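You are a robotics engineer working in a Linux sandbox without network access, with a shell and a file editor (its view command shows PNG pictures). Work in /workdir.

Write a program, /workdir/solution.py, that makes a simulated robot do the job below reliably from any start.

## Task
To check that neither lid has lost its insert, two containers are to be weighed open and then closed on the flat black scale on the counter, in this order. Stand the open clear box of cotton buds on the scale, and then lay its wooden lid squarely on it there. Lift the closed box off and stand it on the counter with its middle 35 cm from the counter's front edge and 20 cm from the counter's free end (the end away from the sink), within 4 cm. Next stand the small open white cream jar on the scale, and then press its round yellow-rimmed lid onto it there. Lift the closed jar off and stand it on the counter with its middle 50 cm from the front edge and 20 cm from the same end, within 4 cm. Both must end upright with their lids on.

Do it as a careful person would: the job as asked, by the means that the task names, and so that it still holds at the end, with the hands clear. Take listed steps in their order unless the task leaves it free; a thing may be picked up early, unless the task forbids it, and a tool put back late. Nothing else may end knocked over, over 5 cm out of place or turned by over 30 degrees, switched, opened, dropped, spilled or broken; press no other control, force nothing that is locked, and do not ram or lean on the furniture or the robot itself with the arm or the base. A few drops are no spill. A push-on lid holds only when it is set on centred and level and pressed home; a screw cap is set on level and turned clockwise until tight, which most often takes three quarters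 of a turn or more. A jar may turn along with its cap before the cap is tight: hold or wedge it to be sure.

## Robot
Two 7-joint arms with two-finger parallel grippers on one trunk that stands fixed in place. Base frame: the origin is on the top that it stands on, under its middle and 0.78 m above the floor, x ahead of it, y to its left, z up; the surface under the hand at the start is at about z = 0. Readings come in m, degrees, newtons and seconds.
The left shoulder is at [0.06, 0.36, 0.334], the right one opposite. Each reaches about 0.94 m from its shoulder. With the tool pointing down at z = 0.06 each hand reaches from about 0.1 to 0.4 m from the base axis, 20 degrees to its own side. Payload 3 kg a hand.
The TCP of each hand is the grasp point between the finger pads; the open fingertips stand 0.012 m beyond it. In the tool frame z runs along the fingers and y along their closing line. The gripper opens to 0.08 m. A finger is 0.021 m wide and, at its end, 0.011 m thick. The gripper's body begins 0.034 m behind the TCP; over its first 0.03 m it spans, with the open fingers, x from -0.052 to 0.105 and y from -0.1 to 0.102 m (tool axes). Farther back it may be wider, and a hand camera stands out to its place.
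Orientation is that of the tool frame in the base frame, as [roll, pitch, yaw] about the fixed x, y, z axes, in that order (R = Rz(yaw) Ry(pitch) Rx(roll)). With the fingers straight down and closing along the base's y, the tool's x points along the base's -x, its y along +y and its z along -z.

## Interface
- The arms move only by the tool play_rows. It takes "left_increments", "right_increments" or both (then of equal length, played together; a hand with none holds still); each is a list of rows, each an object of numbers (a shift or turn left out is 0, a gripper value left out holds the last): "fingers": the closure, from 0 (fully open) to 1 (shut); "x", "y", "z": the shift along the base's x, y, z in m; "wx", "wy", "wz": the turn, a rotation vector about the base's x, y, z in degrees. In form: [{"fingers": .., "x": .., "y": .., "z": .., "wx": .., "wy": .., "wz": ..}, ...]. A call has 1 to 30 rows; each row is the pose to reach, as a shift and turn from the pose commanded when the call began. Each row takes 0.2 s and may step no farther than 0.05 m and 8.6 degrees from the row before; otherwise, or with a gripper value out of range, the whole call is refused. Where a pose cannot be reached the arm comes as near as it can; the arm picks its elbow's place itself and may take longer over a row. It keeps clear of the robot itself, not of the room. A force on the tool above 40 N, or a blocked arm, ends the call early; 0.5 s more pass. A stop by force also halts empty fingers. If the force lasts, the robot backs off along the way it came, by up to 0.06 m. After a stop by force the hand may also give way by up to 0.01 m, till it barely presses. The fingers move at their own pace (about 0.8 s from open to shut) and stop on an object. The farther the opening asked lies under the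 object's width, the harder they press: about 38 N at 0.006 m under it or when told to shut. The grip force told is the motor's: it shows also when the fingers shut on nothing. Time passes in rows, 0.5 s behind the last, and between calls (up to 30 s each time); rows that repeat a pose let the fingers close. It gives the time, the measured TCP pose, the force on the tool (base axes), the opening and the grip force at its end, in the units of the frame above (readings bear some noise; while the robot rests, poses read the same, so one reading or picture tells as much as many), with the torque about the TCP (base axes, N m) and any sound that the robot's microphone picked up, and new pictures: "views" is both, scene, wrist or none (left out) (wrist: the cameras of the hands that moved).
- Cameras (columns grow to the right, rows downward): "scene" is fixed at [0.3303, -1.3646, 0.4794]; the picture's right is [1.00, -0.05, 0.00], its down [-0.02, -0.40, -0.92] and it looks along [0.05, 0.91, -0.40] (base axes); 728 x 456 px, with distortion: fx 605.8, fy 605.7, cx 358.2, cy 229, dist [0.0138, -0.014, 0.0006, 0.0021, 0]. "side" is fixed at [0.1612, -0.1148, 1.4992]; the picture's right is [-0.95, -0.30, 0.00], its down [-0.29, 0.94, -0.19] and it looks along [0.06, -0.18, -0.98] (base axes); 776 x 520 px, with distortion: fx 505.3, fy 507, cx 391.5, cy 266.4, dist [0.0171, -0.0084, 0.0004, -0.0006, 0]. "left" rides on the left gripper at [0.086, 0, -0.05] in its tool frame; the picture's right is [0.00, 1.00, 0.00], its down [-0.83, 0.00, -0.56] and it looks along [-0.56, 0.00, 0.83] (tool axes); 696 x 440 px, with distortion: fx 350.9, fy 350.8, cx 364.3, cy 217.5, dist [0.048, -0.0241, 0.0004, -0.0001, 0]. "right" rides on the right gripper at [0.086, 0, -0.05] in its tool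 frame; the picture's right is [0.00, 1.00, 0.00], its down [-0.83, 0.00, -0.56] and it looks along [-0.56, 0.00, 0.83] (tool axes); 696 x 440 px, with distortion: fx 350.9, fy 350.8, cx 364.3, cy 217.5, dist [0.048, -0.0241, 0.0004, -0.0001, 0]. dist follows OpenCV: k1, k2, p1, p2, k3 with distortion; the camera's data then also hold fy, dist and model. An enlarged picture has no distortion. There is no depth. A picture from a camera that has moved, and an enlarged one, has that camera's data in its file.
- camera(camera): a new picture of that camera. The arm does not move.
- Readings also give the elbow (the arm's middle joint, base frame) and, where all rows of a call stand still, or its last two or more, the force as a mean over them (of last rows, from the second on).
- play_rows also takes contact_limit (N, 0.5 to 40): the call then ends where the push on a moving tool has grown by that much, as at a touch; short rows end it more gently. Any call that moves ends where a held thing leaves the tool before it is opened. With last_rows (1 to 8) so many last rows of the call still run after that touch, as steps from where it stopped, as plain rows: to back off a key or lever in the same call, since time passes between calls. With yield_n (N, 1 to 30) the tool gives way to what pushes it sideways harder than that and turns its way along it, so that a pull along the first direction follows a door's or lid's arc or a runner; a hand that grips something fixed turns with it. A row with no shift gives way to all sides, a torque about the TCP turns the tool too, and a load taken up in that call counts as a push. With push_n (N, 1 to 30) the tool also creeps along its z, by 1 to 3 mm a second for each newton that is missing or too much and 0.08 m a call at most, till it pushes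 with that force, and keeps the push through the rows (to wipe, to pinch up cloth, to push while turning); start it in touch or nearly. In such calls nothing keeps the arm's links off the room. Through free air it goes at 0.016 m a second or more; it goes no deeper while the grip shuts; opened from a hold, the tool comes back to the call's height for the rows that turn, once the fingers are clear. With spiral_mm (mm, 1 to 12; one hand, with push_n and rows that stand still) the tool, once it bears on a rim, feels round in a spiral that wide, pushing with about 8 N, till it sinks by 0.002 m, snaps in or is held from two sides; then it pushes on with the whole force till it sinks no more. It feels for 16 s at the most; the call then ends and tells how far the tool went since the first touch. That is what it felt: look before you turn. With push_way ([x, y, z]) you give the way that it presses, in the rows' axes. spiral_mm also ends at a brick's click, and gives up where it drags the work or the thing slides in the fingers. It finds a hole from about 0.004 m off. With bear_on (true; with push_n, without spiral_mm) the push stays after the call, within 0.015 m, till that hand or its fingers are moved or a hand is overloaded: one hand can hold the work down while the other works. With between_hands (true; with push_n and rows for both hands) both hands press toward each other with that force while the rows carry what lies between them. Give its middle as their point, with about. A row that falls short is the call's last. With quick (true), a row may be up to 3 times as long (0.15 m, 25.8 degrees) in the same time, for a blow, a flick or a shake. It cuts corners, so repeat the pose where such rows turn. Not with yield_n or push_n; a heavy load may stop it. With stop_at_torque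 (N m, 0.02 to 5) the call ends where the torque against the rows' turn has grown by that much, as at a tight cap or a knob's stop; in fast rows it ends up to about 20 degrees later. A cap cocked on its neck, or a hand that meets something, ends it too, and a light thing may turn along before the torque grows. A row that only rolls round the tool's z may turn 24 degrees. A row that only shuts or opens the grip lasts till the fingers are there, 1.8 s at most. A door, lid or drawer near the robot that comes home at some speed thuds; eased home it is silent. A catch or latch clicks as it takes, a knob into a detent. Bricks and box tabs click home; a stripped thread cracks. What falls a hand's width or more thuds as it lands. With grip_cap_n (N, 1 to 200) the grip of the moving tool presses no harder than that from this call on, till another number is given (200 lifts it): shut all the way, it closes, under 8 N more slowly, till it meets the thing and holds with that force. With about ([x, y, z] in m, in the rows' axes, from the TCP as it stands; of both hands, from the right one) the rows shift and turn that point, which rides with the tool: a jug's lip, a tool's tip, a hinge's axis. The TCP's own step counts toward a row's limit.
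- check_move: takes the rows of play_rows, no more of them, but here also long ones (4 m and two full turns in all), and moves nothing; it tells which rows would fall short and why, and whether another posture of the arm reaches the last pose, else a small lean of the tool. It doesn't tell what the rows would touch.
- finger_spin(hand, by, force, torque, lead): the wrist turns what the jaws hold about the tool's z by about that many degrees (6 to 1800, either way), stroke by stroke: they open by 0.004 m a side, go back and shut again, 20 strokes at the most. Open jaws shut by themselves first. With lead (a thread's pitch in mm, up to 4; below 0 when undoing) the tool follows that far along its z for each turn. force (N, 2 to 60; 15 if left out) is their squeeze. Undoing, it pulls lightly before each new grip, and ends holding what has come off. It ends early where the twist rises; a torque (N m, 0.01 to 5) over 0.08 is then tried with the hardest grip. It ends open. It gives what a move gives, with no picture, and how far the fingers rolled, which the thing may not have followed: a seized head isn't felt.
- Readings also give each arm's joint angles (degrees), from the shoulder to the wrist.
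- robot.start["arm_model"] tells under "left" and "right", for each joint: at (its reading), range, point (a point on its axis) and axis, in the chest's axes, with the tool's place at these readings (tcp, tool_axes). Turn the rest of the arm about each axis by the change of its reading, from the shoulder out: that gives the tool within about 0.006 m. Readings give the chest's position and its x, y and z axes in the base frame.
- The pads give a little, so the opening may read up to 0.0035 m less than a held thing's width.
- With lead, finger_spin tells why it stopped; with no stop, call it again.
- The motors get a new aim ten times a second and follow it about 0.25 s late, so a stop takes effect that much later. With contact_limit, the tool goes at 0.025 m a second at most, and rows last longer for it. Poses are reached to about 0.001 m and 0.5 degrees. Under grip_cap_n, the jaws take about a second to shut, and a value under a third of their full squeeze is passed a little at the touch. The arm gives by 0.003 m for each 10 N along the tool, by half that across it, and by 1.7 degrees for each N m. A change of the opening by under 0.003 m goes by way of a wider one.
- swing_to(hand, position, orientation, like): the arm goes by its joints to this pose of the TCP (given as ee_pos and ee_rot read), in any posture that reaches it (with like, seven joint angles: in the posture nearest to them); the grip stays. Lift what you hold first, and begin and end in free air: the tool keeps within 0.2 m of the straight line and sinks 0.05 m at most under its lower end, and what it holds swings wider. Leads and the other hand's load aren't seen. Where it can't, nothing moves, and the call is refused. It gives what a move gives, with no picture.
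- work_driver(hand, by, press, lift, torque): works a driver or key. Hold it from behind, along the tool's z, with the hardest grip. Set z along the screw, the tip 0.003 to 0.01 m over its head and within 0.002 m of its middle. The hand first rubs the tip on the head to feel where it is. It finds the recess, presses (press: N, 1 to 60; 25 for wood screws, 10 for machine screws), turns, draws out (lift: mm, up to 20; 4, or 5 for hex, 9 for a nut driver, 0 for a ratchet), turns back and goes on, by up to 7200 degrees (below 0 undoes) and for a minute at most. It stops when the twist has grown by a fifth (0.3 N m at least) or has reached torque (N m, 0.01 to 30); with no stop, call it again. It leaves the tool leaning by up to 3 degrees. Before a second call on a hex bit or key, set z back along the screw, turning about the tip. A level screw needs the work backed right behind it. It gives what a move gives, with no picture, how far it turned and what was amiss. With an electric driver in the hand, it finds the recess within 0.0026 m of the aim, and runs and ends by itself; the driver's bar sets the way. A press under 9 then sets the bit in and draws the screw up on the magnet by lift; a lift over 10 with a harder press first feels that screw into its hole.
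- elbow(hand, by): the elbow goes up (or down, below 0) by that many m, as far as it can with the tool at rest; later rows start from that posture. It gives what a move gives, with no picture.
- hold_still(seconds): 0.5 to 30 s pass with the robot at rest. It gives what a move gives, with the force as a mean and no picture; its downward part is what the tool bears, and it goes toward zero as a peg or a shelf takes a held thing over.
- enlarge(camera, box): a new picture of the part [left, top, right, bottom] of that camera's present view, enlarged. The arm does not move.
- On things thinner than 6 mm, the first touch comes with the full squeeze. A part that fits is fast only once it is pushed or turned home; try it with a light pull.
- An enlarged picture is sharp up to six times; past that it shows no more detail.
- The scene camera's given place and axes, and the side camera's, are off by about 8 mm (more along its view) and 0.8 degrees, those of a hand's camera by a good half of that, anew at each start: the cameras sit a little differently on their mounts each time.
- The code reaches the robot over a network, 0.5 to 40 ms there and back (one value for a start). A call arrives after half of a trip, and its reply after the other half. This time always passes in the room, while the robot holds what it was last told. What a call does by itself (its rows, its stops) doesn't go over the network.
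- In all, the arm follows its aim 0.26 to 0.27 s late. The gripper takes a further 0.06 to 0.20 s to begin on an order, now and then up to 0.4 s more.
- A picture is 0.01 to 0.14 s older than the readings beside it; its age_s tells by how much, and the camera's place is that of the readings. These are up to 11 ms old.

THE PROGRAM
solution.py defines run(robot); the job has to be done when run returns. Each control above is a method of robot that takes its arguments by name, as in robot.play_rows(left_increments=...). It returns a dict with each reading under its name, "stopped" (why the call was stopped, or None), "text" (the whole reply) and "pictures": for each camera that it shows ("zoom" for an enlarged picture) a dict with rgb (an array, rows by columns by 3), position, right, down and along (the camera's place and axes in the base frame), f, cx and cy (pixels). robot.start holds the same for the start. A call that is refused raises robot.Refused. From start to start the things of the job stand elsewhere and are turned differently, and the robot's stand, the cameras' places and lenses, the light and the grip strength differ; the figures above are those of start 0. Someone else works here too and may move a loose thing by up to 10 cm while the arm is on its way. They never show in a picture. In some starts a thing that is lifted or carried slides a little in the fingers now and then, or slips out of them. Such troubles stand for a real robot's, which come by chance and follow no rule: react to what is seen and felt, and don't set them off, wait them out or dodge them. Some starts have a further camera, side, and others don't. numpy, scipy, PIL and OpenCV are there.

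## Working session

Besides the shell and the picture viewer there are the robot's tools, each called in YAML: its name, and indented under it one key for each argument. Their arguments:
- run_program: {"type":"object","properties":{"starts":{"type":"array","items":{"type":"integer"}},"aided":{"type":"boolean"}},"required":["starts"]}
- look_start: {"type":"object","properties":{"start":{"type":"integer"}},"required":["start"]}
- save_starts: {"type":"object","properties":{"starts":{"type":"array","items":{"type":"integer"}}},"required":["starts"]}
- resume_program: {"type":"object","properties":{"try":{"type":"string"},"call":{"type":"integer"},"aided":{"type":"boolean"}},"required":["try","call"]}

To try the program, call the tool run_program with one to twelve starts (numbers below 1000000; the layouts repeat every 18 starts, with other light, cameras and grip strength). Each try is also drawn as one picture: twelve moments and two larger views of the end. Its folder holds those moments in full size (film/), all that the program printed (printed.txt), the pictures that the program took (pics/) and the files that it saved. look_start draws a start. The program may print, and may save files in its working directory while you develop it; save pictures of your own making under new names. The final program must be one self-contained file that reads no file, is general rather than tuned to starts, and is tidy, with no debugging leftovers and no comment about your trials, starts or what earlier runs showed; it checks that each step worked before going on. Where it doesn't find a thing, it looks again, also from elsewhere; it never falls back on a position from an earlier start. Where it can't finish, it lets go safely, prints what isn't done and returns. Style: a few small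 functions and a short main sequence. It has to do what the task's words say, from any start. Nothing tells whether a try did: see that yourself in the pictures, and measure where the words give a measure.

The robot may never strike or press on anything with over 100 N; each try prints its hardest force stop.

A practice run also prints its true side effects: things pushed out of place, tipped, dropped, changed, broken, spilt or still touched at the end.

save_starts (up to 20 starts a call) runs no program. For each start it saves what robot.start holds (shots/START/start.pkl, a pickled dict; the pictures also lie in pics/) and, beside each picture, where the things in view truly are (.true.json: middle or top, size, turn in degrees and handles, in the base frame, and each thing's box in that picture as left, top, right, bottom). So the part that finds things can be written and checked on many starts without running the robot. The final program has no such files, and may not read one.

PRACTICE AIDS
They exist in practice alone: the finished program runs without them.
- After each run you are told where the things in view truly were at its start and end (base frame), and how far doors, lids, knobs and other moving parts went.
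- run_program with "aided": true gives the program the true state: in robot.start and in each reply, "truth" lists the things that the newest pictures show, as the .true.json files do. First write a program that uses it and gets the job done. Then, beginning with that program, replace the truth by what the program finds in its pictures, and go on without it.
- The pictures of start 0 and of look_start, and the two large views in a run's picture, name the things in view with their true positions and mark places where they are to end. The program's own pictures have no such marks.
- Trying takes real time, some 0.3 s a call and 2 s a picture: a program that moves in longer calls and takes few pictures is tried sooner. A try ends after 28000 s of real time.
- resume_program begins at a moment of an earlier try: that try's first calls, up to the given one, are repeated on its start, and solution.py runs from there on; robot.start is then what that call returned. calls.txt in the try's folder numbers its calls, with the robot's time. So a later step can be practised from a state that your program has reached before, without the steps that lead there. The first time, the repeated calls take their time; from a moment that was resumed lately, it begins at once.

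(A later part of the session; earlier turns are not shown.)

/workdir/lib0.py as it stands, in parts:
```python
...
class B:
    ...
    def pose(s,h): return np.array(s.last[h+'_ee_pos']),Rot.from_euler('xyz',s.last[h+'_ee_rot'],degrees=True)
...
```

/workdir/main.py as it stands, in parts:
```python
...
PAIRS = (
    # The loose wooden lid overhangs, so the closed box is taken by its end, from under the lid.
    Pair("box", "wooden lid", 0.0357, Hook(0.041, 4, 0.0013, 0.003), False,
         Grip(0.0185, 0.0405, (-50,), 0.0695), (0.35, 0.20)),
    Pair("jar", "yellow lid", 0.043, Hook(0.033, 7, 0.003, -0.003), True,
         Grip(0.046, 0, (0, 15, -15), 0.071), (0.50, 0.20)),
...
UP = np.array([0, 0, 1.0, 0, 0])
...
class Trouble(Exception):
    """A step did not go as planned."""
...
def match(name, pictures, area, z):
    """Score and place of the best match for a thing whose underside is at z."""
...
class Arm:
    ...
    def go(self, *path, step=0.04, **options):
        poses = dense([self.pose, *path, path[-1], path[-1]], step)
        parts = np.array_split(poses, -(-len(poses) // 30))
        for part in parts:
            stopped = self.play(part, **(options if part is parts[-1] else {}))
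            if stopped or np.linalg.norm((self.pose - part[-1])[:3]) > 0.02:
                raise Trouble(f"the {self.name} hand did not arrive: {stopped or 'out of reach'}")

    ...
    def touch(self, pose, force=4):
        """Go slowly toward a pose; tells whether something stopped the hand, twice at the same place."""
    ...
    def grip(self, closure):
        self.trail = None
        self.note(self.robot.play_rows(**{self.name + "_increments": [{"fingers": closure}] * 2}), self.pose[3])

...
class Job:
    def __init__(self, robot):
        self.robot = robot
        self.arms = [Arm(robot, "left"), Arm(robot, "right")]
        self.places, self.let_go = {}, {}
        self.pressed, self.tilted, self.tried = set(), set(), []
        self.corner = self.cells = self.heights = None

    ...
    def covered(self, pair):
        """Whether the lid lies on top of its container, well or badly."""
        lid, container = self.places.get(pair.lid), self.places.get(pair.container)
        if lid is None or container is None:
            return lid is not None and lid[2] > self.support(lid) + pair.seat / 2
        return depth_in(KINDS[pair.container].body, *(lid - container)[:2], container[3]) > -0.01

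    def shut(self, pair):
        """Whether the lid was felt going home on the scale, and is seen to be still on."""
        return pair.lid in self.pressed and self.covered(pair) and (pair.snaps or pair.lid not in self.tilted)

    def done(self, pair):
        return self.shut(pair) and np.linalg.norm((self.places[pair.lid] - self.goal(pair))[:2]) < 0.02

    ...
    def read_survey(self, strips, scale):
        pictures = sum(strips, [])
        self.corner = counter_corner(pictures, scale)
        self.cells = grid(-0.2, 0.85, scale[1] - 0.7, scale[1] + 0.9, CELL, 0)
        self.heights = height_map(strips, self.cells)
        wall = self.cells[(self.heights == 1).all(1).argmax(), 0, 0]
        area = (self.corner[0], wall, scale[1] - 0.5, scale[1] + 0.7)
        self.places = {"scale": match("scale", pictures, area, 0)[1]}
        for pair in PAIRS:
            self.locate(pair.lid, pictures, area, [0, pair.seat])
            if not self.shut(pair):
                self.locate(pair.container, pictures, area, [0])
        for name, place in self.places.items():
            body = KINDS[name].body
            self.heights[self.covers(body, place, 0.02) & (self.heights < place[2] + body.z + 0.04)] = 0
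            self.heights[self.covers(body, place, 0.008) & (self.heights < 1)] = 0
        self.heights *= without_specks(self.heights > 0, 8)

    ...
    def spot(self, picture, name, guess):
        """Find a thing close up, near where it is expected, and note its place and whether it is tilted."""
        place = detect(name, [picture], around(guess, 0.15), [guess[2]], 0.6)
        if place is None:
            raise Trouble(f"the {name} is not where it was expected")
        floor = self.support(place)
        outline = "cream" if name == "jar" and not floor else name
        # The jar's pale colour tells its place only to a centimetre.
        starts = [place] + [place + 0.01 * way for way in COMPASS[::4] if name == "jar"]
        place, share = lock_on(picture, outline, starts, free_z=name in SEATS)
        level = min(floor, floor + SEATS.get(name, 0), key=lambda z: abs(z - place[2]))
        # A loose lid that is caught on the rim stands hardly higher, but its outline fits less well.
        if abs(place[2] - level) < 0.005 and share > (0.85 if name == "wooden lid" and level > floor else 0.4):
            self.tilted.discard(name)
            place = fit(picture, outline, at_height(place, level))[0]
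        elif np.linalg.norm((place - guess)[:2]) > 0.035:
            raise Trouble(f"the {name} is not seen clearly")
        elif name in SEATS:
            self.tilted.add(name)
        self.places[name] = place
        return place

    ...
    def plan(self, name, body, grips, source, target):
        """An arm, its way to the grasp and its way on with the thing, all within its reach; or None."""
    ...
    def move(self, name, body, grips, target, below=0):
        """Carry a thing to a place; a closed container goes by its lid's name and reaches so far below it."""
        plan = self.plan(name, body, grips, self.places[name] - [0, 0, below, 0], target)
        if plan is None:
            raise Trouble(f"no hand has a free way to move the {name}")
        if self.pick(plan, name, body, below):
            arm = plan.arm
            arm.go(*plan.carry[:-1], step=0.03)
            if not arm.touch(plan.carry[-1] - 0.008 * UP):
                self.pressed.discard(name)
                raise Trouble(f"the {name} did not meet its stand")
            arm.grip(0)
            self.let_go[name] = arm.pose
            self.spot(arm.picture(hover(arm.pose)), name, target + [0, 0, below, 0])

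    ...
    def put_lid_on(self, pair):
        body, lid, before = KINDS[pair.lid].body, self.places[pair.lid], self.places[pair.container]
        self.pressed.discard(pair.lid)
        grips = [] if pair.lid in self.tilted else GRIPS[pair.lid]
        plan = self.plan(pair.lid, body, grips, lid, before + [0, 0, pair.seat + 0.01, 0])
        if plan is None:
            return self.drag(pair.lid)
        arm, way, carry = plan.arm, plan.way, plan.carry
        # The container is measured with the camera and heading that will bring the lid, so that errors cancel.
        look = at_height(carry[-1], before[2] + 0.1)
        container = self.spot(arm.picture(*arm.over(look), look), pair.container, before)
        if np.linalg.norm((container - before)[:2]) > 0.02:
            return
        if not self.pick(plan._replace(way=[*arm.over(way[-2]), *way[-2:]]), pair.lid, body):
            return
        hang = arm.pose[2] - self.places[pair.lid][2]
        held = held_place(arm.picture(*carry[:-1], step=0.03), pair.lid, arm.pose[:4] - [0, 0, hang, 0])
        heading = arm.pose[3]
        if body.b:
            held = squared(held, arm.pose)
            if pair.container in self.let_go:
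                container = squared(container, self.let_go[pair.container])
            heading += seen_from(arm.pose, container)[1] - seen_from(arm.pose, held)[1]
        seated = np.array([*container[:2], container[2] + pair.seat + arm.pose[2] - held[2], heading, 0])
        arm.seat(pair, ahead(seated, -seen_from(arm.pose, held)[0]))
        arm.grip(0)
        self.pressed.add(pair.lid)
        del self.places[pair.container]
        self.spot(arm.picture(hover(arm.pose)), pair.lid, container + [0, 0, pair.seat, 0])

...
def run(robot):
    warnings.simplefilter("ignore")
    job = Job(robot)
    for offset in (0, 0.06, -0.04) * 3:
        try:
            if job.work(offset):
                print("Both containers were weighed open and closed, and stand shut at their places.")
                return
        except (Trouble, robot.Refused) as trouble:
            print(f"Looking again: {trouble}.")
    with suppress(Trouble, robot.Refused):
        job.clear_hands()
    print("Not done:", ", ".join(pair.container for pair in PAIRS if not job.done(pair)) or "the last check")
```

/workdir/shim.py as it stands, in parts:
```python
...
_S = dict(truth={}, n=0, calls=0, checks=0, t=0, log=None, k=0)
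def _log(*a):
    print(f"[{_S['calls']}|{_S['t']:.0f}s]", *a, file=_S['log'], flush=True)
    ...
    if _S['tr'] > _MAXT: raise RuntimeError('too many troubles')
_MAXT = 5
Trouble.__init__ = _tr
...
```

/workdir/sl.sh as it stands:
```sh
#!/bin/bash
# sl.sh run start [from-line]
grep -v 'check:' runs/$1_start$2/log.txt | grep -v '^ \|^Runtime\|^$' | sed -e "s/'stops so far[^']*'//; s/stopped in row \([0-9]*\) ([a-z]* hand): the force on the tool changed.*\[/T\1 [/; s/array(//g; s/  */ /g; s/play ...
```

resume_program:
  try: "035_start165"
  call: 72

```text
start 165: the program ran to its end; ended at 159 s after 17 calls; force stops 0; side effects: none; picture: runs/037_start165/film.png
truly, at the start (base frame, m): cotton bud box middle [0.475, -0.49, 0.02], turned 0.0 degrees; bathroom scale pan top [0.27, -0.672, 0.024], turned 0.0 degrees; cotton bud box lid middle [0.631, -0.677, 0.006], turned 164.0 degrees; body butter jar middle [0.111, -0.226, 0.025], turned -30.0 degrees; tilting mirror glass middle [0.6, -0.07, 0.19], turned to 0.0 degrees (shut 0.0, open 40.0); soap pump middle [0.414, -0.18, 0.165], slid to -0.0 (shut 0.0, open 0.016); soap pump collar middle [0.43, -0.18, 0.076], turned 0.0 degrees; soap dispenser middle [0.43, -0.18, 0.068], turned 0.0 degrees; stand mirror middle [0.6, -0.07, 0.097], turned 0.0 degrees; lid middle [0.61, -0.39, 0.202], turned -90.0 degrees; hair dryer middle [0.368, 0.137, 0.033], turned -180.0 degrees; hair dryer switch middle [0.414, 0.138, 0.052], slid to -0.0 (shut 0.0, open 0.012); plastic cup middle [0.28, -0.065, 0.05], turned -90.0 degrees; cotton bud middle [0.473, -0.487, 0.006], turned 0.0 degrees; cotton bud middle [0.473, -0.47, 0.006], turned 0.0 degrees; cotton bud middle [0.475, -0.481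, 0.006], turned 0.0 degrees
truly, at the end (base frame, m): cotton bud box middle [0.283, -0.949, 0.02], turned 30.0 degrees; bathroom scale pan top [0.27, -0.672, 0.024], turned 0.0 degrees; cotton bud box lid middle [0.282, -0.948, 0.044], turned -154.0 degrees; bathroom counter top [0.32, -0.315, 0.0], turned 0.0 degrees; body butter jar middle [0.111, -0.226, 0.025], turned -30.0 degrees; cotton bud middle [0.279, -0.946, 0.006], turned 33.0 degrees; cotton bud middle [0.27, -0.932, 0.006], turned 29.0 degrees; cotton bud middle [0.278, -0.94, 0.006], turned 32.0 degrees; cotton bud middle [0.289, -0.96, 0.006], turned 31.0 degrees; cotton bud middle [0.288, -0.954, 0.006], turned 31.0 degrees; cotton bud middle [0.286, -0.948, 0.006], turned 31.0 degrees; cotton bud middle [0.277, -0.935, 0.006], turned 31.0 degrees; cotton bud middle [0.269, -0.926, 0.006], turned 30.0 degrees; cotton bud middle [0.296, -0.969, 0.006], turned 30.0 degrees; cotton bud middle [0.295, -0.963, 0.006], turned 32.0 degrees; bathroom scale middle [0.27, -0.69, 0.012], turned 0.0 degrees
truly, parts that move: tilting mirror glass turns from 0 (shut) to 40 (open) degrees: 0 at the start, 0 to 0 on the way, 0 at the end; soap pump slides from 0 (shut) to 16 (open) mm: -0 at the start, -0 to -0 on the way, -0 at the end; hair dryer switch slides from 0 (shut) to 12 (open) mm: -0 at the start, -0 to -0 on the way, -0 at the end; conditioner bottle flip lid turns from 0 (shut) to 150 (open) degrees: -0 at the start, -0 to -0 on the way, -0 at the end
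a [   0.2427   -0.9714    0.063  -149.7766  -50.    ] 0.0686 [0.0, 0.1, -0.4] [-0.03, 0.01, 0.05]
b [   0.2416   -0.9718    0.0385 -149.8233  -50.1   ] 0.0686 [-0.6, -0.8, 0.8] [0.09, 0.02, -0.01]
c [   0.2416   -0.9721    0.0385 -149.8233  -50.1   ] 0.0686 [0.0, 0.7, 0.7] [0.12, -0.05, 0.02]
d [   0.2092   -0.9914    0.0957 -149.7766  -50.    ] 0.0803 [-1.3, 0.4, 1.0] [-0.02, -0.02, -0.02]
```

```bash
cd /workdir && cat > mm.py <<'E'
import cv2,sys,numpy as np
d=sys.argv[1]; T=sys.argv[2]
rows=[np.hstack([cv2.resize(cv2.imread(f'{d}/{k}_{t}.png'),(500,320)) for t in T]) for k in 'ms']
cv2.imwrite('v/m.png',np.vstack(rows))
E
python mm.py runs/037_start165 abcd; cat runs/037_start165/calls.txt | tail -18
```

```text
72 150.6 s play_rows
73 150.6 s camera
74 150.7 s camera
75 150.7 s enlarge
76 153.3 s play_rows
77 154.4 s play_rows
78 154.4 s camera
79 154.5 s camera
80 154.5 s enlarge
81 155.9 s play_rows
82 155.9 s camera
83 156.0 s camera
84 156.0 s enlarge
85 157.2 s play_rows
86 158.5 s play_rows
87 158.5 s camera
88 158.6 s camera
89 158.6 s enlarge
```

View /workdir/v/m.png

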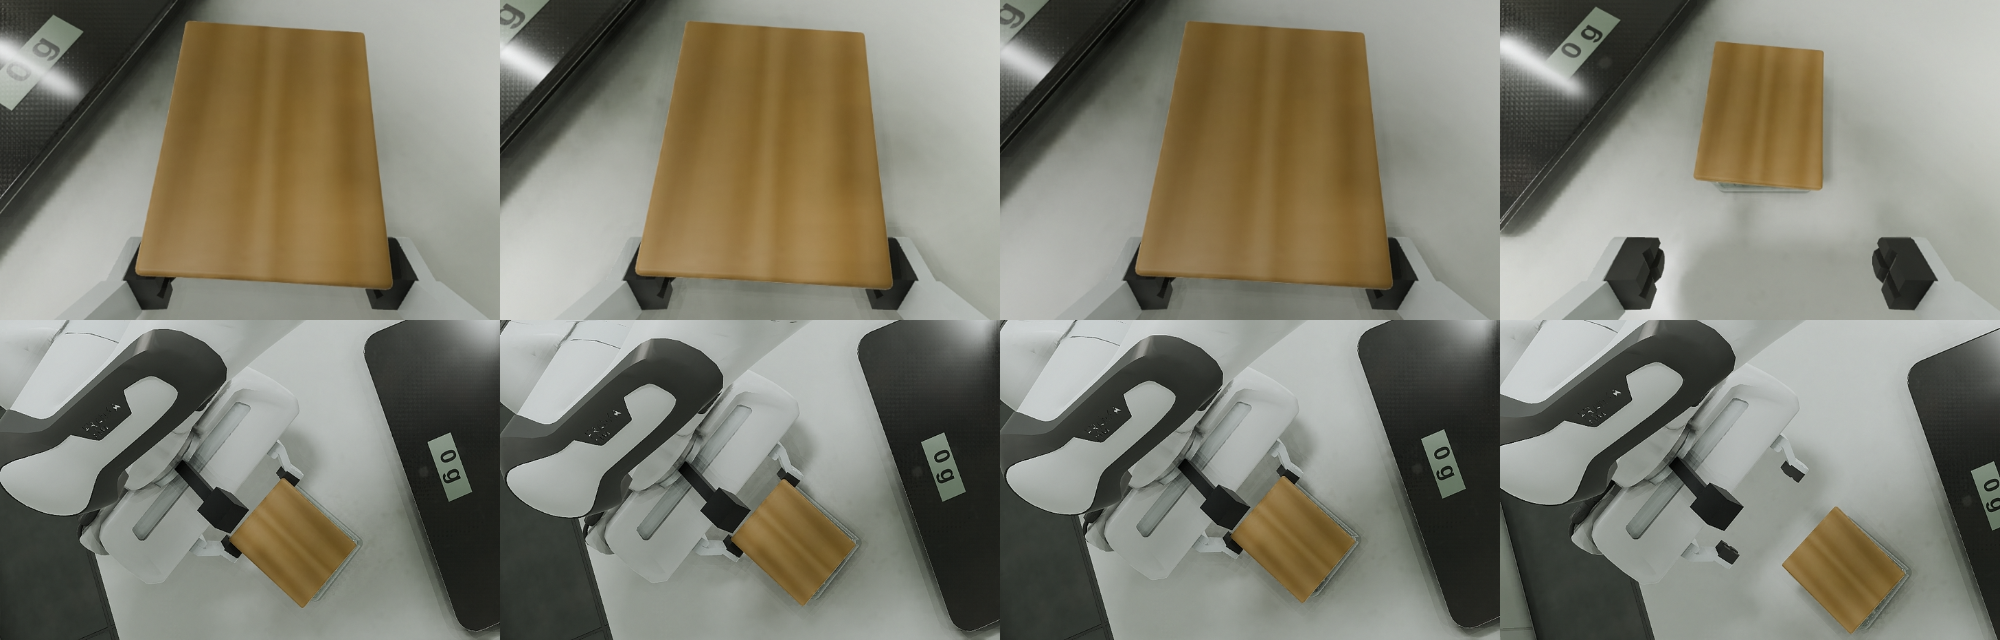

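```bash
cd /workdir && W=190 ./sl.sh 035 155 | grep -v 'detect' | awk '/stand_on_scale jar/{f=1} f' | grep -v 'fit.*share 0\.\|settle' | awk '!/ fit /{print;p=""} / fit /{if(p=="")print; p=1}' | head -30; grep survey runs/035_start155/log.txt | cut -c150-330; echo; W=190 ./sl.sh 027 128 | grep -v 'detect' | awk '/stand_on_scale jar/{f=1} f' | grep -v 'fit.*share 0\.\|settle' | awk '!/ fit /{print;p=""} / fit /{if(p=="")print; p=1}' | head -16
```

```text
[100|203s] stand_on_scale jar
[100|203s] move jar
[536|203s] plan 448 left 0 [ 0.024 0.136 0.043 -90. -20. ] via [0. 0.] lift 0.100 [ 0.15 -0.06] end [ 0.276 -0.088 0.067 -90. -20. ]
[541|273s] pr left [0.0222, 0.1352, 0.0433] F [-0.4, 0.9, -0.8] gap 0.08 
[546|278s] grip left 1 0.0 25.4 [ 0.0222 0.1351 0.0432 -90.0026 -20.0003]
[547|280s] TROUBLE the jar is not in the fingers
[573|327s] survey [-0.063 -0.549] wall 0.705 {'sca': [0.273, -0.088, 0.0, 0.0], 'woo': [0.287, -0.348, 0.036, -30.0], 'yel': [0.509, -0.158, 0.0, 0.0], 'jar': [0.121, 0.13, 0.0, 0.0]} [[-0.7
[573|327s] stand_on_scale jar
[573|327s] move jar
[575|327s] plan 452 right 0 [ 0.121 0.13 0.036 105. 0. ] via [0. 0.] lift 0.060 [0. 0.] end [ 0.273 -0.088 0.06 105. 0. ]
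[583|358s] pr right [0.1201, 0.1308, 0.036] F [-0.4, 0.6, -0.6] gap 0.08 
[588|362s] grip right 1 0.0629 33.2 [ 0.122 0.1293 0.0359 104.9998 0.1 ]
[590|371s] pr right [0.2738, -0.0876, 0.0599] F [0.7, -0.6, 0.1] gap 0.0629 T19 
[591|372s] pr right [0.2737, -0.0877, 0.0603] F [0.7, 0.6, -1.2] gap 0.0629 T2 
[596|382s] put_lid_on jar
[598|382s] plan 456 left 0 [ 0.509 -0.158 0.0145 -45. 0. ] via [0. 0.] lift 0.042 [0. 0.] end [ 0.2729 -0.0878 0.0915 -45. 0. ]
[599|387s] fit 75 jar [ 0.2739 -0.0884 0.024 0. ] share 1.00 
[607|402s] pr left [0.5097, -0.16, 0.0145] F [-0.1, 0.1, -0.9] gap 0.0798 
[608|404s] grip left 1 0.0707 32.5 [ 0.5096 -0.1598 0.015 -45. -0.1 ]
[609|408s] fit 87 yellow lid [ 0.2724 -0.0866 0.0919 -44.9 ] share 1.00 
[615|414s] pr left [0.2777, -0.0921, 0.0896] F [0.0, 0.3, 0.1] gap 0.0707 
[617|419s] pr left [0.2727, -0.0868, 0.087] F [0.3, -0.1, 2.3] gap 0.0707 
[618|421s] pr left [0.2727, -0.0873, 0.0824] F [-1.0, -0.2, 0.5] gap 0.0707 T7 ['heard: snap']
[619|422s] pr left [0.2728, -0.0873, 0.0824] F [-0.3, -0.3, 0.7] gap 0.0707 T4 
[621|425s] fit 89 yellow lid [ 0.2716 -0.0875 0.0687 0. ] share 1.00 
[624|431s] move yellow lid
[626|431s] plan 460 right 0 [ 0.2722 -0.0881 0.07 30. 0. ] via [0. 0.] lift 0.020 [0. 0.] end [ 0.437 -0.349 0.046 30. 0. ]
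[627|436s] fit 92 yellow lid [ 0.2723 -0.0881 0.0679 0. ] share 1.00 
[634|446s] pr right [0.273, -0.087, 0.0711] F [0.5, 0.8, 0.3] gap 0.08 
[637|449s] grip right 1 0.0705 32.8 [ 0.2726 -0.0881 0.0699 29.8979 0.3 ]
': [0.51, -0.158, 0.0, 0.0], 'jar': [0.024, 0.136, 0.0, 0.0]} [[-0.7, 2.0, -4.5], [-1.8, -2.0, 0.6]]
], 'jar': [0.121, 0.13, 0.0, 0.0]} [[-0.7, 2.0, -4.5], [-1.8, -2.0, 0.6]]
.0]} [[-0.7, 2.0, -4.5], [-1.8, -2.0, 0.6]]

[117|241s] stand_on_scale jar
[117|241s] move jar
[119|241s] plan 13 right 0 [ 0.173 0.15 0.036 105. 0. ] via [0. 0.] lift 0.042 [0. 0.] end [ 0.271 -0.092 0.06 105. 0. ]
[124|257s] pr right [0.1732, 0.1559, 0.0355] F [-0.9, 0.3, 0.2] gap 0.0802 
[129|261s] grip right 1 0.0001 18.7 [ 0.173 0.1549 0.0352 104.8 0. ]
[130|263s] TROUBLE the jar is not in the fingers
[156|312s] survey [-0.065 -0.55 ] wall 0.705 {'sca': [0.271, -0.092, 0.0, 0.0], 'woo': [0.285, -0.348, 0.036, -18.0], 'yel': [0.509, -0.16, 0.0, 0.0], 'jar': [0.261, 0.1, 0.0, 0.0]} [[-1.1, 
[156|312s] stand_on_scale jar
[156|312s] move jar
[158|312s] plan 16 left 0 [ 0.261 0.1 0.036 -90. 0. ] via [0. 0.] lift 0.042 [0. 0.] end [ 0.271 -0.092 0.06 -90. 0. ]
[159|343s] fit 44 cream [0.2605 0.1024 0. 0. ] share 1.00 
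[162|351s] pr left [0.2609, 0.1031, 0.0355] F [0.1, -0.1, -0.8] gap 0.0803 
[164|354s] grip left 1 0.0623 22.8 [ 0.2605 0.102 0.0357 -89.9993 0.2 ]
[166|359s] pr left [0.2718, -0.0912, 0.06] F [-0.7, 0.9, -0.7] gap 0.0623 T11 
[167|360s] pr left [0.2719, -0.0915, 0.0598] F [0.8, 0.7, -0.2] gap 0.0623 T3 
[172|371s] put_lid_on jar
```

```bash
cd /workdir && cp main.py main_v7.py && python - <<'E'
s=open('main.py').read()
def rep(a,b):
    global s
    assert s.count(a)==1,a
    s=s.replace(a,b)
rep("""        self.pressed, self.tilted, self.tried = set(), set(), []
""","""        self.pressed, self.tilted, self.jolted, self.tried = set(), set(), set(), []
""")
rep('''        """Whether the lid was felt going home on the scale, and is seen to be still on."""
        return pair.lid in self.pressed and self.covered(pair) and (pair.snaps or pair.lid not in self.tilted)
''','''        """Whether the lid was felt going home on the scale, is still on, and if loose lies undisturbed."""
        undisturbed = pair.snaps or pair.lid not in self.tilted | self.jolted
        return pair.lid in self.pressed and self.covered(pair) and undisturbed
''')
rep("""        self.places = {"scale": match("scale", pictures, area, 0)[1]}
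""","""        self.places, self.let_go = {"scale": match("scale", pictures, area, 0)[1]}, {}
""")
rep("share > (0.85 if","share > (0.9 if")
rep("""            arm = plan.arm
            arm.go(*plan.carry[:-1], step=0.03)
            if not arm.touch(plan.carry[-1] - 0.008 * UP):
                self.pressed.discard(name)
                raise Trouble(f"the {name} did not meet its stand")
            arm.grip(0)
""","""            arm, end = plan.arm, plan.carry[-1]
            self.jolted.add(name)
            arm.go(*plan.carry[:-1], step=0.03)
            if not arm.touch(end - 0.008 * UP):
                self.pressed.discard(name)
                raise Trouble(f"the {name} did not meet its stand")
            # A thing that lands early has slid in the fingers, and they have lifted a loose lid off it.
            if arm.pose[2] < end[2] + 0.008:
                self.jolted.discard(name)
            arm.grip(0)
""")
rep("""        self.pressed.add(pair.lid)
""","""        self.pressed.add(pair.lid)
        self.jolted.discard(pair.lid)
""")
rep("(0, 0.06, -0.04) * 3","(0, 0.06, -0.04) * 4")
open('main.py','w').write(s)
E
awk 'length>115' main.py
cat > force.py <<'E'
_mv = Job.move
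def _m(s, name, body, grips, target, below=0):
    _mv(s, name, body, grips, target, below)
    if name == 'wooden lid' and below and s.done(PAIRS[0]) and not _S.get('forced'):
        _S['forced'] = 1; s.jolted.add(name); _log('FORCED')
Job.move = _m
E
cat main.py shim.py force.py | sed 's/^_MAXT = 5/_MAXT = 10/' > solution.py
```

```text
(no output)
```

run_program:
  starts: [201,180,152,153,154,159]

```text
start 201: the program ran to its end; ended at 640 s after 311 calls; force stops 1, the hardest at 40 N; side effects: none; picture: runs/038_start201/film.png
truly, at the start (base frame, m): cotton bud box middle [0.475, -0.49, 0.02], turned 0.0 degrees; bathroom scale pan top [0.27, -0.672, 0.024], turned 0.0 degrees; cotton bud box lid middle [0.631, -0.677, 0.006], turned 164.0 degrees; bathroom counter top [0.32, -0.315, 0.0], turned 0.0 degrees; body butter jar middle [0.111, -0.226, 0.025], turned -30.0 degrees; tilting mirror glass middle [0.6, -0.07, 0.19], turned to 0.0 degrees (shut 0.0, open 40.0); soap pump middle [0.414, -0.18, 0.165], slid to -0.0 (shut 0.0, open 0.016); soap pump collar middle [0.43, -0.18, 0.076], turned 0.0 degrees; lid middle [0.61, -0.39, 0.202], turned -90.0 degrees; stand mirror middle [0.6, -0.07, 0.097], turned 0.0 degrees; soap dispenser middle [0.43, -0.18, 0.068], turned 0.0 degrees; hair dryer middle [0.368, 0.137, 0.033], turned -180.0 degrees; hair dryer switch middle [0.414, 0.138, 0.052], slid to -0.0 (shut 0.0, open 0.012); cotton bud middle [0.473, -0.487, 0.006], turned 0.0 degrees; cotton bud middle [0.473, -0.47, 0.006], turned 0.0 degrees; cotton bud middle [0.475, -0.481, 0.006], turned 0.0 degrees
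truly, at the end (base frame, m): cotton bud box middle [0.289, -0.955, 0.02], turned 29.0 degrees; bathroom scale pan top [0.27, -0.672, 0.024], turned 0.0 degrees; cotton bud box lid middle [0.29, -0.953, 0.042], turned -151.0 degrees; bathroom counter top [0.32, -0.315, 0.0], turned 0.0 degrees; body butter jar middle [0.439, -0.953, 0.025], turned -105.0 degrees; mirror light switch middle [0.56, 0.509, 0.427], turned to 7.0 degrees (shut -7.0, open 7.0); fan switch middle [0.61, 0.509, 0.427], turned to -7.0 degrees (shut -7.0, open 7.0); hair dryer plug middle [0.51, 0.508, 0.17], turned 0.0 degrees; soap pump middle [0.414, -0.18, 0.165], slid to -0.0 (shut 0.0, open 0.016); lid middle [0.61, -0.39, 0.202], turned -90.0 degrees; soap pump collar middle [0.43, -0.18, 0.076], turned 0.0 degrees; toothbrush charger plug middle [0.63, 0.508, 0.17], turned 0.0 degrees
truly, parts that move: tilting mirror glass turns from 0 (shut) to 40 (open) degrees: 0 at the start, 0 to 0 on the way, 0 at the end; soap pump slides from 0 (shut) to 16 (open) mm: -0 at the start, -0 to -0 on the way, -0 at the end; hair dryer switch slides from 0 (shut) to 12 (open) mm: -0 at the start, -0 to -0 on the way, -0 at the end; mirror light switch turns from -7 (shut) to 7 (open) degrees: 7 at the start, 7 to 7 on the way, 7 at the end; fan switch turns from -7 (shut) to 7 (open) degrees: -7 at the start, -7 to -7 on the way, -7 at the end; conditioner bottle flip lid turns from 0 (shut) to 150 (open) degrees: -0 at the start, -0 to -0 on the way, -0 at the end; left upper drawer slides from 0 (shut) to 410 (open) mm: 0 at the start, 0 to 0 on the way, 0 at the end; right upper drawer slides from 0 (shut) to 410 (open) mm: 0 at the start, 0 to 0 on the way, 0 at the end
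Looking again: the right hand did not arrive: stopped in row 19 (right hand): the force on the tool passed its limit at 40 N (the readings are from after the stop); the commanded pose is now the measured one.
Looking again: the box or its lid is not found.
Looking again: a finger met something beside the wooden lid.
Both containers were weighed open and closed, and stand shut at their places.

start 180: the program ran to its end; ended at 560 s after 294 calls; force stops 0; side effects: none; picture: runs/038_start180/film.png
truly, at the start (base frame, m): cotton bud box middle [0.472, -0.376, 0.02], turned -174.0 degrees; bathroom scale pan top [0.27, -0.572, 0.024], turned 0.0 degrees; cotton bud box lid middle [0.625, -0.608, 0.006], turned -57.0 degrees; bathroom counter top [0.32, -0.215, 0.0], turned 0.0 degrees; body butter jar middle [0.138, -0.136, 0.025], turned 95.0 degrees; soap pump middle [0.414, -0.08, 0.165], slid to -0.0 (shut 0.0, open 0.016); soap pump collar middle [0.43, -0.08, 0.076], turned 0.0 degrees; tilting mirror glass middle [0.6, 0.03, 0.19], turned to 0.0 degrees (shut 0.0, open 40.0); soap dispenser middle [0.43, -0.08, 0.068], turned 0.0 degrees; lid middle [0.61, -0.29, 0.202], turned -90.0 degrees; toothpaste tube middle [0.63, -0.15, 0.083], turned -90.0 degrees; tumbler middle [0.5, -0.2, 0.046], turned -90.0 degrees; bathroom scale middle [0.27, -0.59, 0.012], turned 0.0 degrees; mouthwash bottle middle [0.61, -0.29, 0.107], turned -90.0 degrees; stand mirror middle [0.6, 0.03, 0.097], turned 0.0 degrees; lid middle [0.51, -0.66, 0.005], turned 0.0 degrees
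truly, at the end (base frame, m): cotton bud box middle [0.29, -0.841, 0.02], turned -134.0 degrees; bathroom scale pan top [0.27, -0.572, 0.024], turned 0.0 degrees; cotton bud box lid middle [0.29, -0.841, 0.042], turned -134.0 degrees; bathroom counter top [0.32, -0.215, 0.0], turned 0.0 degrees; body butter jar middle [0.439, -0.842, 0.025], turned 95.0 degrees; worn brush head middle [0.6, 0.37, 0.202], turned 0.0 degrees; lid middle [0.61, -0.29, 0.202], turned -90.0 degrees; hair dryer plug middle [0.51, 0.608, 0.17], turned 0.0 degrees; soap pump middle [0.414, -0.08, 0.165], slid to -0.0 (shut 0.0, open 0.016)
truly, parts that move: soap pump slides from 0 (shut) to 16 (open) mm: -0 at the start, -0 to -0 on the way, -0 at the end; tilting mirror glass turns from 0 (shut) to 40 (open) degrees: 0 at the start, 0 to 0 on the way, 0 at the end; conditioner bottle flip lid turns from 0 (shut) to 150 (open) degrees: -0 at the start, -0 to -0 on the way, -0 at the end; toothbrush button slides from 0 (shut) to 2 (open) mm: -0 at the start, -0 to -0 on the way, -0 at the end; hair dryer switch slides from 0 (shut) to 12 (open) mm: -0 at the start, -0 to -0 on the way, -0 at the end
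Looking again: the box or its lid is not found.
Both containers were weighed open and closed, and stand shut at their places.

start 152: the program ran to its end; ended at 811 s after 324 calls; force stops 0; side effects: none; picture: runs/038_start152/film.png
truly, at the start (base frame, m): cotton bud box middle [0.475, 0.11, 0.02], turned 0.0 degrees; bathroom scale pan top [0.27, -0.072, 0.024], turned 0.0 degrees; cotton bud box lid middle [0.617, -0.025, 0.006], turned 47.0 degrees; bathroom counter top [0.32, 0.285, 0.0], turned 0.0 degrees; body butter jar middle [0.074, 0.224, 0.025], turned 120.0 degrees; conditioner bottle flip lid middle [0.61, -0.26, 0.2], turned to -0.0 degrees (shut 0.0, open 150.0); lid middle [0.61, 0.21, 0.202], turned -90.0 degrees; conditioner bottle middle [0.61, -0.26, 0.097], turned -90.0 degrees; mouthwash bottle middle [0.61, 0.21, 0.107], turned -90.0 degrees; succulent middle [0.635, -0.46, 0.053], turned -90.0 degrees; cotton bud middle [0.477, 0.107, 0.006], turned 0.0 degrees; cotton bud middle [0.477, 0.09, 0.006], turned 0.0 degrees; cotton bud middle [0.475, 0.101, 0.006], turned 0.0 degrees; cotton bud middle [0.477, 0.124, 0.006], turned 0.0 degrees; cotton bud middle [0.475, 0.119, 0.006], turned 0.0 degrees; cotton bud middle [0.475, 0.084, 0.006], turned 0.0 degrees
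truly, at the end (base frame, m): cotton bud box middle [0.282, -0.349, 0.02], turned -30.0 degrees; bathroom scale pan top [0.27, -0.072, 0.024], turned 0.0 degrees; cotton bud box lid middle [0.281, -0.35, 0.042], turned -30.0 degrees; bathroom counter top [0.32, 0.285, 0.0], turned 0.0 degrees; body butter jar middle [0.074, 0.224, 0.025], turned 120.0 degrees; soap pump middle [0.414, 0.42, 0.165], slid to -0.0 (shut 0.0, open 0.016); soap pump collar middle [0.43, 0.42, 0.076], turned 0.0 degrees; conditioner bottle flip lid middle [0.61, -0.26, 0.2], turned to -0.0 degrees (shut 0.0, open 150.0); tilting mirror glass middle [0.6, 0.53, 0.19], turned to 0.0 degrees (shut 0.0, open 40.0); lid middle [0.61, 0.21, 0.202], turned -90.0 degrees; soap dispenser middle [0.43, 0.42, 0.068], turned 0.0 degrees
truly, parts that move: conditioner bottle flip lid turns from 0 (shut) to 150 (open) degrees: -0 at the start, -0 to -0 on the way, -0 at the end; soap pump slides from 0 (shut) to 16 (open) mm: -0 at the start, -0 to -0 on the way, -0 at the end; tilting mirror glass turns from 0 (shut) to 40 (open) degrees: 0 at the start, 0 to 0 on the way, 0 at the end
Looking again: no hand has a free way to move the wooden lid.
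Looking again: no hand has a free way to move the wooden lid.
Looking again: no hand has a free way to move the wooden lid.
Looking again: no hand has a free way to move the wooden lid.
Looking again: no hand has a free way to move the wooden lid.
Looking again: no hand has a free way to move the wooden lid.
Looking again: no hand has a free way to move the wooden lid.
Looking again: no hand has a free way to move the wooden lid.
Looking again: no hand has a free way to move the wooden lid.
Looking again: no hand has a free way to move the wooden lid.
CRASH ')
                         ^^^^^^^^^^^^^^^^^^^^^^^^^^^^^^^^^^^^^^^
RuntimeError: too many troubles

start 153: the program ran to its end; ended at 821 s after 331 calls; force stops 0; side effects: none; picture: runs/038_start153/film.png
truly, at the start (base frame, m): cotton bud box middle [0.475, 0.11, 0.02], turned 0.0 degrees; bathroom scale pan top [0.27, -0.072, 0.024], turned 0.0 degrees; cotton bud box lid middle [0.618, 0.021, 0.006], turned 46.0 degrees; bathroom counter top [0.32, 0.285, 0.0], turned 0.0 degrees; body butter jar middle [0.105, 0.222, 0.025], turned 25.0 degrees; lid middle [0.61, 0.21, 0.202], turned -90.0 degrees; conditioner bottle flip lid middle [0.61, -0.26, 0.2], turned to -0.0 degrees (shut 0.0, open 150.0); mouthwash bottle middle [0.61, 0.21, 0.107], turned -90.0 degrees; toothpaste tube middle [0.63, 0.35, 0.083], turned -90.0 degrees; soap pump middle [0.414, 0.42, 0.165], slid to -0.0 (shut 0.0, open 0.016); tumbler middle [0.5, 0.3, 0.046], turned -90.0 degrees; soap pump collar middle [0.43, 0.42, 0.076], turned 0.0 degrees; conditioner bottle middle [0.61, -0.26, 0.097], turned -90.0 degrees; tilting mirror glass middle [0.6, 0.53, 0.19], turned to 0.0 degrees (shut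 0.0, open 40.0); soap dispenser middle [0.43, 0.42, 0.068], turned 0.0 degrees; cotton bud middle [0.475, 0.136, 0.006], turned 0.0 degrees
truly, at the end (base frame, m): cotton bud box middle [0.283, -0.353, 0.02], turned -31.0 degrees; bathroom scale pan top [0.27, -0.072, 0.024], turned 0.0 degrees; cotton bud box lid middle [0.282, -0.352, 0.042], turned 149.0 degrees; bathroom counter top [0.32, 0.285, 0.0], turned 0.0 degrees; body butter jar middle [0.105, 0.222, 0.025], turned 25.0 degrees; soap pump middle [0.414, 0.42, 0.165], slid to -0.0 (shut 0.0, open 0.016); soap pump collar middle [0.43, 0.42, 0.076], turned 0.0 degrees; conditioner bottle flip lid middle [0.61, -0.26, 0.2], turned to -0.0 degrees (shut 0.0, open 150.0); tilting mirror glass middle [0.6, 0.53, 0.19], turned to 0.0 degrees (shut 0.0, open 40.0); lid middle [0.61, 0.21, 0.202], turned -90.0 degrees; soap dispenser middle [0.43, 0.42, 0.068], turned 0.0 degrees
truly, parts that move: conditioner bottle flip lid turns from 0 (shut) to 150 (open) degrees: -0 at the start, -0 to -0 on the way, -0 at the end; soap pump slides from 0 (shut) to 16 (open) mm: -0 at the start, -0 to -0 on the way, -0 at the end; tilting mirror glass turns from 0 (shut) to 40 (open) degrees: 0 at the start, 0 to 0 on the way, 0 at the end
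Looking again: no hand has a free way to move the wooden lid.
Looking again: no hand has a free way to move the wooden lid.
Looking again: no hand has a free way to move the wooden lid.
Looking again: no hand has a free way to move the wooden lid.
Looking again: no hand has a free way to move the wooden lid.
Looking again: no hand has a free way to move the wooden lid.
Looking again: no hand has a free way to move the wooden lid.
Looking again: no hand has a free way to move the wooden lid.
Looking again: no hand has a free way to move the wooden lid.
Looking again: no hand has a free way to move the wooden lid.
CRASH ')
                         ^^^^^^^^^^^^^^^^^^^^^^^^^^^^^^^^^^^^^^^
RuntimeError: too many troubles

start 154: the program ran to its end; ended at 982 s after 427 calls; force stops 1, the hardest at 40 N; side effects: none; picture: runs/038_start154/film.png
truly, at the start (base frame, m): cotton bud box middle [0.475, 0.11, 0.02], turned 0.0 degrees; bathroom scale pan top [0.27, -0.072, 0.024], turned 0.0 degrees; cotton bud box lid middle [0.617, -0.058, 0.006], turned 159.0 degrees; bathroom counter top [0.32, 0.285, 0.0], turned 0.0 degrees; body butter jar middle [0.159, 0.174, 0.025], turned -179.0 degrees; lid middle [0.61, 0.21, 0.202], turned -90.0 degrees; conditioner bottle flip lid middle [0.61, -0.26, 0.2], turned to -0.0 degrees (shut 0.0, open 150.0); mouthwash bottle middle [0.61, 0.21, 0.107], turned -90.0 degrees; conditioner bottle middle [0.61, -0.26, 0.097], turned -90.0 degrees; toothpaste tube middle [0.63, 0.35, 0.083], turned -90.0 degrees; tumbler middle [0.5, 0.3, 0.046], turned -90.0 degrees; tilting mirror glass middle [0.6, 0.53, 0.19], turned to 0.0 degrees (shut 0.0, open 40.0); soap pump middle [0.414, 0.42, 0.165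], slid to -0.0 (shut 0.0, open 0.016); succulent middle [0.635, -0.46, 0.053], turned -90.0 degrees; soap pump collar middle [0.43, 0.42, 0.076], turned 0.0 degrees; cotton bud middle [0.475, 0.136, 0.006], turned 0.0 degrees
truly, at the end (base frame, m): cotton bud box middle [0.287, -0.352, 0.02], turned -30.0 degrees; bathroom scale pan top [0.27, -0.072, 0.024], turned 0.0 degrees; cotton bud box lid middle [0.287, -0.352, 0.042], turned -30.0 degrees; bathroom counter top [0.32, 0.285, 0.0], turned 0.0 degrees; body butter jar middle [0.159, 0.174, 0.025], turned -179.0 degrees; soap pump middle [0.414, 0.42, 0.165], slid to -0.0 (shut 0.0, open 0.016); soap pump collar middle [0.43, 0.42, 0.076], turned 0.0 degrees; conditioner bottle flip lid middle [0.61, -0.26, 0.2], turned to -0.0 degrees (shut 0.0, open 150.0); tilting mirror glass middle [0.6, 0.53, 0.19], turned to 0.0 degrees (shut 0.0, open 40.0); lid middle [0.61, 0.21, 0.202], turned -90.0 degrees; soap dispenser middle [0.43, 0.42, 0.068], turned 0.0 degrees
truly, parts that move: conditioner bottle flip lid turns from 0 (shut) to 150 (open) degrees: -0 at the start, -0 to -0 on the way, -0 at the end; tilting mirror glass turns from 0 (shut) to 40 (open) degrees: 0 at the start, 0 to 0 on the way, 0 at the end; soap pump slides from 0 (shut) to 16 (open) mm: -0 at the start, -0 to -0 on the way, -0 at the end
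Looking again: the left hand lost what it held.
Looking again: the wooden lid is not in the fingers.
Looking again: the right hand lost what it held.
Looking again: no hand has a free way to move the wooden lid.
Looking again: no hand has a free way to move the wooden lid.
Looking again: no hand has a free way to move the wooden lid.
Looking again: no hand has a free way to move the wooden lid.
Looking again: no hand has a free way to move the wooden lid.
Looking again: no hand has a free way to move the wooden lid.
Looking again: no hand has a free way to move the wooden lid.
CRASH ')
                         ^^^^^^^^^^^^^^^^^^^^^^^^^^^^^^^^^^^^^^^
RuntimeError: too many troubles

start 159: the program ran to its end; ended at 1146 s after 561 calls; force stops 0; side effects: none; picture: runs/038_start159/film.png
truly, at the start (base frame, m): cotton bud box middle [0.475, 0.21, 0.02], turned 0.0 degrees; bathroom scale pan top [0.27, 0.028, 0.024], turned 0.0 degrees; cotton bud box lid middle [0.5, 0.054, 0.006], turned -39.0 degrees; bathroom counter top [0.32, 0.385, 0.0], turned 0.0 degrees; body butter jar middle [0.213, 0.217, 0.025], turned 116.0 degrees; conditioner bottle flip lid middle [0.61, -0.16, 0.2], turned to -0.0 degrees (shut 0.0, open 150.0); lid middle [0.61, 0.31, 0.202], turned -90.0 degrees; mouthwash bottle middle [0.61, 0.31, 0.107], turned -90.0 degrees; conditioner bottle middle [0.61, -0.16, 0.097], turned -90.0 degrees; cotton bud middle [0.475, 0.236, 0.006], turned 0.0 degrees; cotton bud middle [0.473, 0.23, 0.006], turned 0.0 degrees; cotton bud middle [0.477, 0.224, 0.006], turned 0.0 degrees; cotton bud middle [0.475, 0.219, 0.006], turned 0.0 degrees; cotton bud middle [0.473, 0.213, 0.006], turned 0.0 degrees; cotton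 bud middle [0.477, 0.207, 0.006], turned 0.0 degrees; tumbler middle [0.5, 0.4, 0.046], turned -90.0 degrees
truly, at the end (base frame, m): cotton bud box middle [0.284, -0.245, 0.02], turned -74.0 degrees; bathroom scale pan top [0.27, 0.028, 0.024], turned 0.0 degrees; cotton bud box lid middle [0.286, -0.246, 0.042], turned -74.0 degrees; bathroom counter top [0.32, 0.385, 0.0], turned 0.0 degrees; body butter jar middle [0.435, -0.248, 0.025], turned 117.0 degrees; soap pump middle [0.414, 0.52, 0.165], slid to -0.0 (shut 0.0, open 0.016); lid middle [0.61, 0.31, 0.202], turned -90.0 degrees; soap pump collar middle [0.43, 0.52, 0.076], turned 0.0 degrees
truly, parts that move: conditioner bottle flip lid turns from 0 (shut) to 150 (open) degrees: -0 at the start, -0 to -0 on the way, -0 at the end; soap pump slides from 0 (shut) to 16 (open) mm: -0 at the start, -0 to -0 on the way, -0 at the end; tilting mirror glass turns from 0 (shut) to 40 (open) degrees: 0 at the start, 0 to 0 on the way, 0 at the end
Looking again: the wooden lid is not in the fingers.
Looking again: the left hand lost what it held.
Looking again: the left hand did not arrive: out of reach.
Looking again: the left hand lost what it held.
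Looking again: the left hand lost what it held.
Looking again: the right hand lost what it held.
Both containers were weighed open and closed, and stand shut at their places.
```

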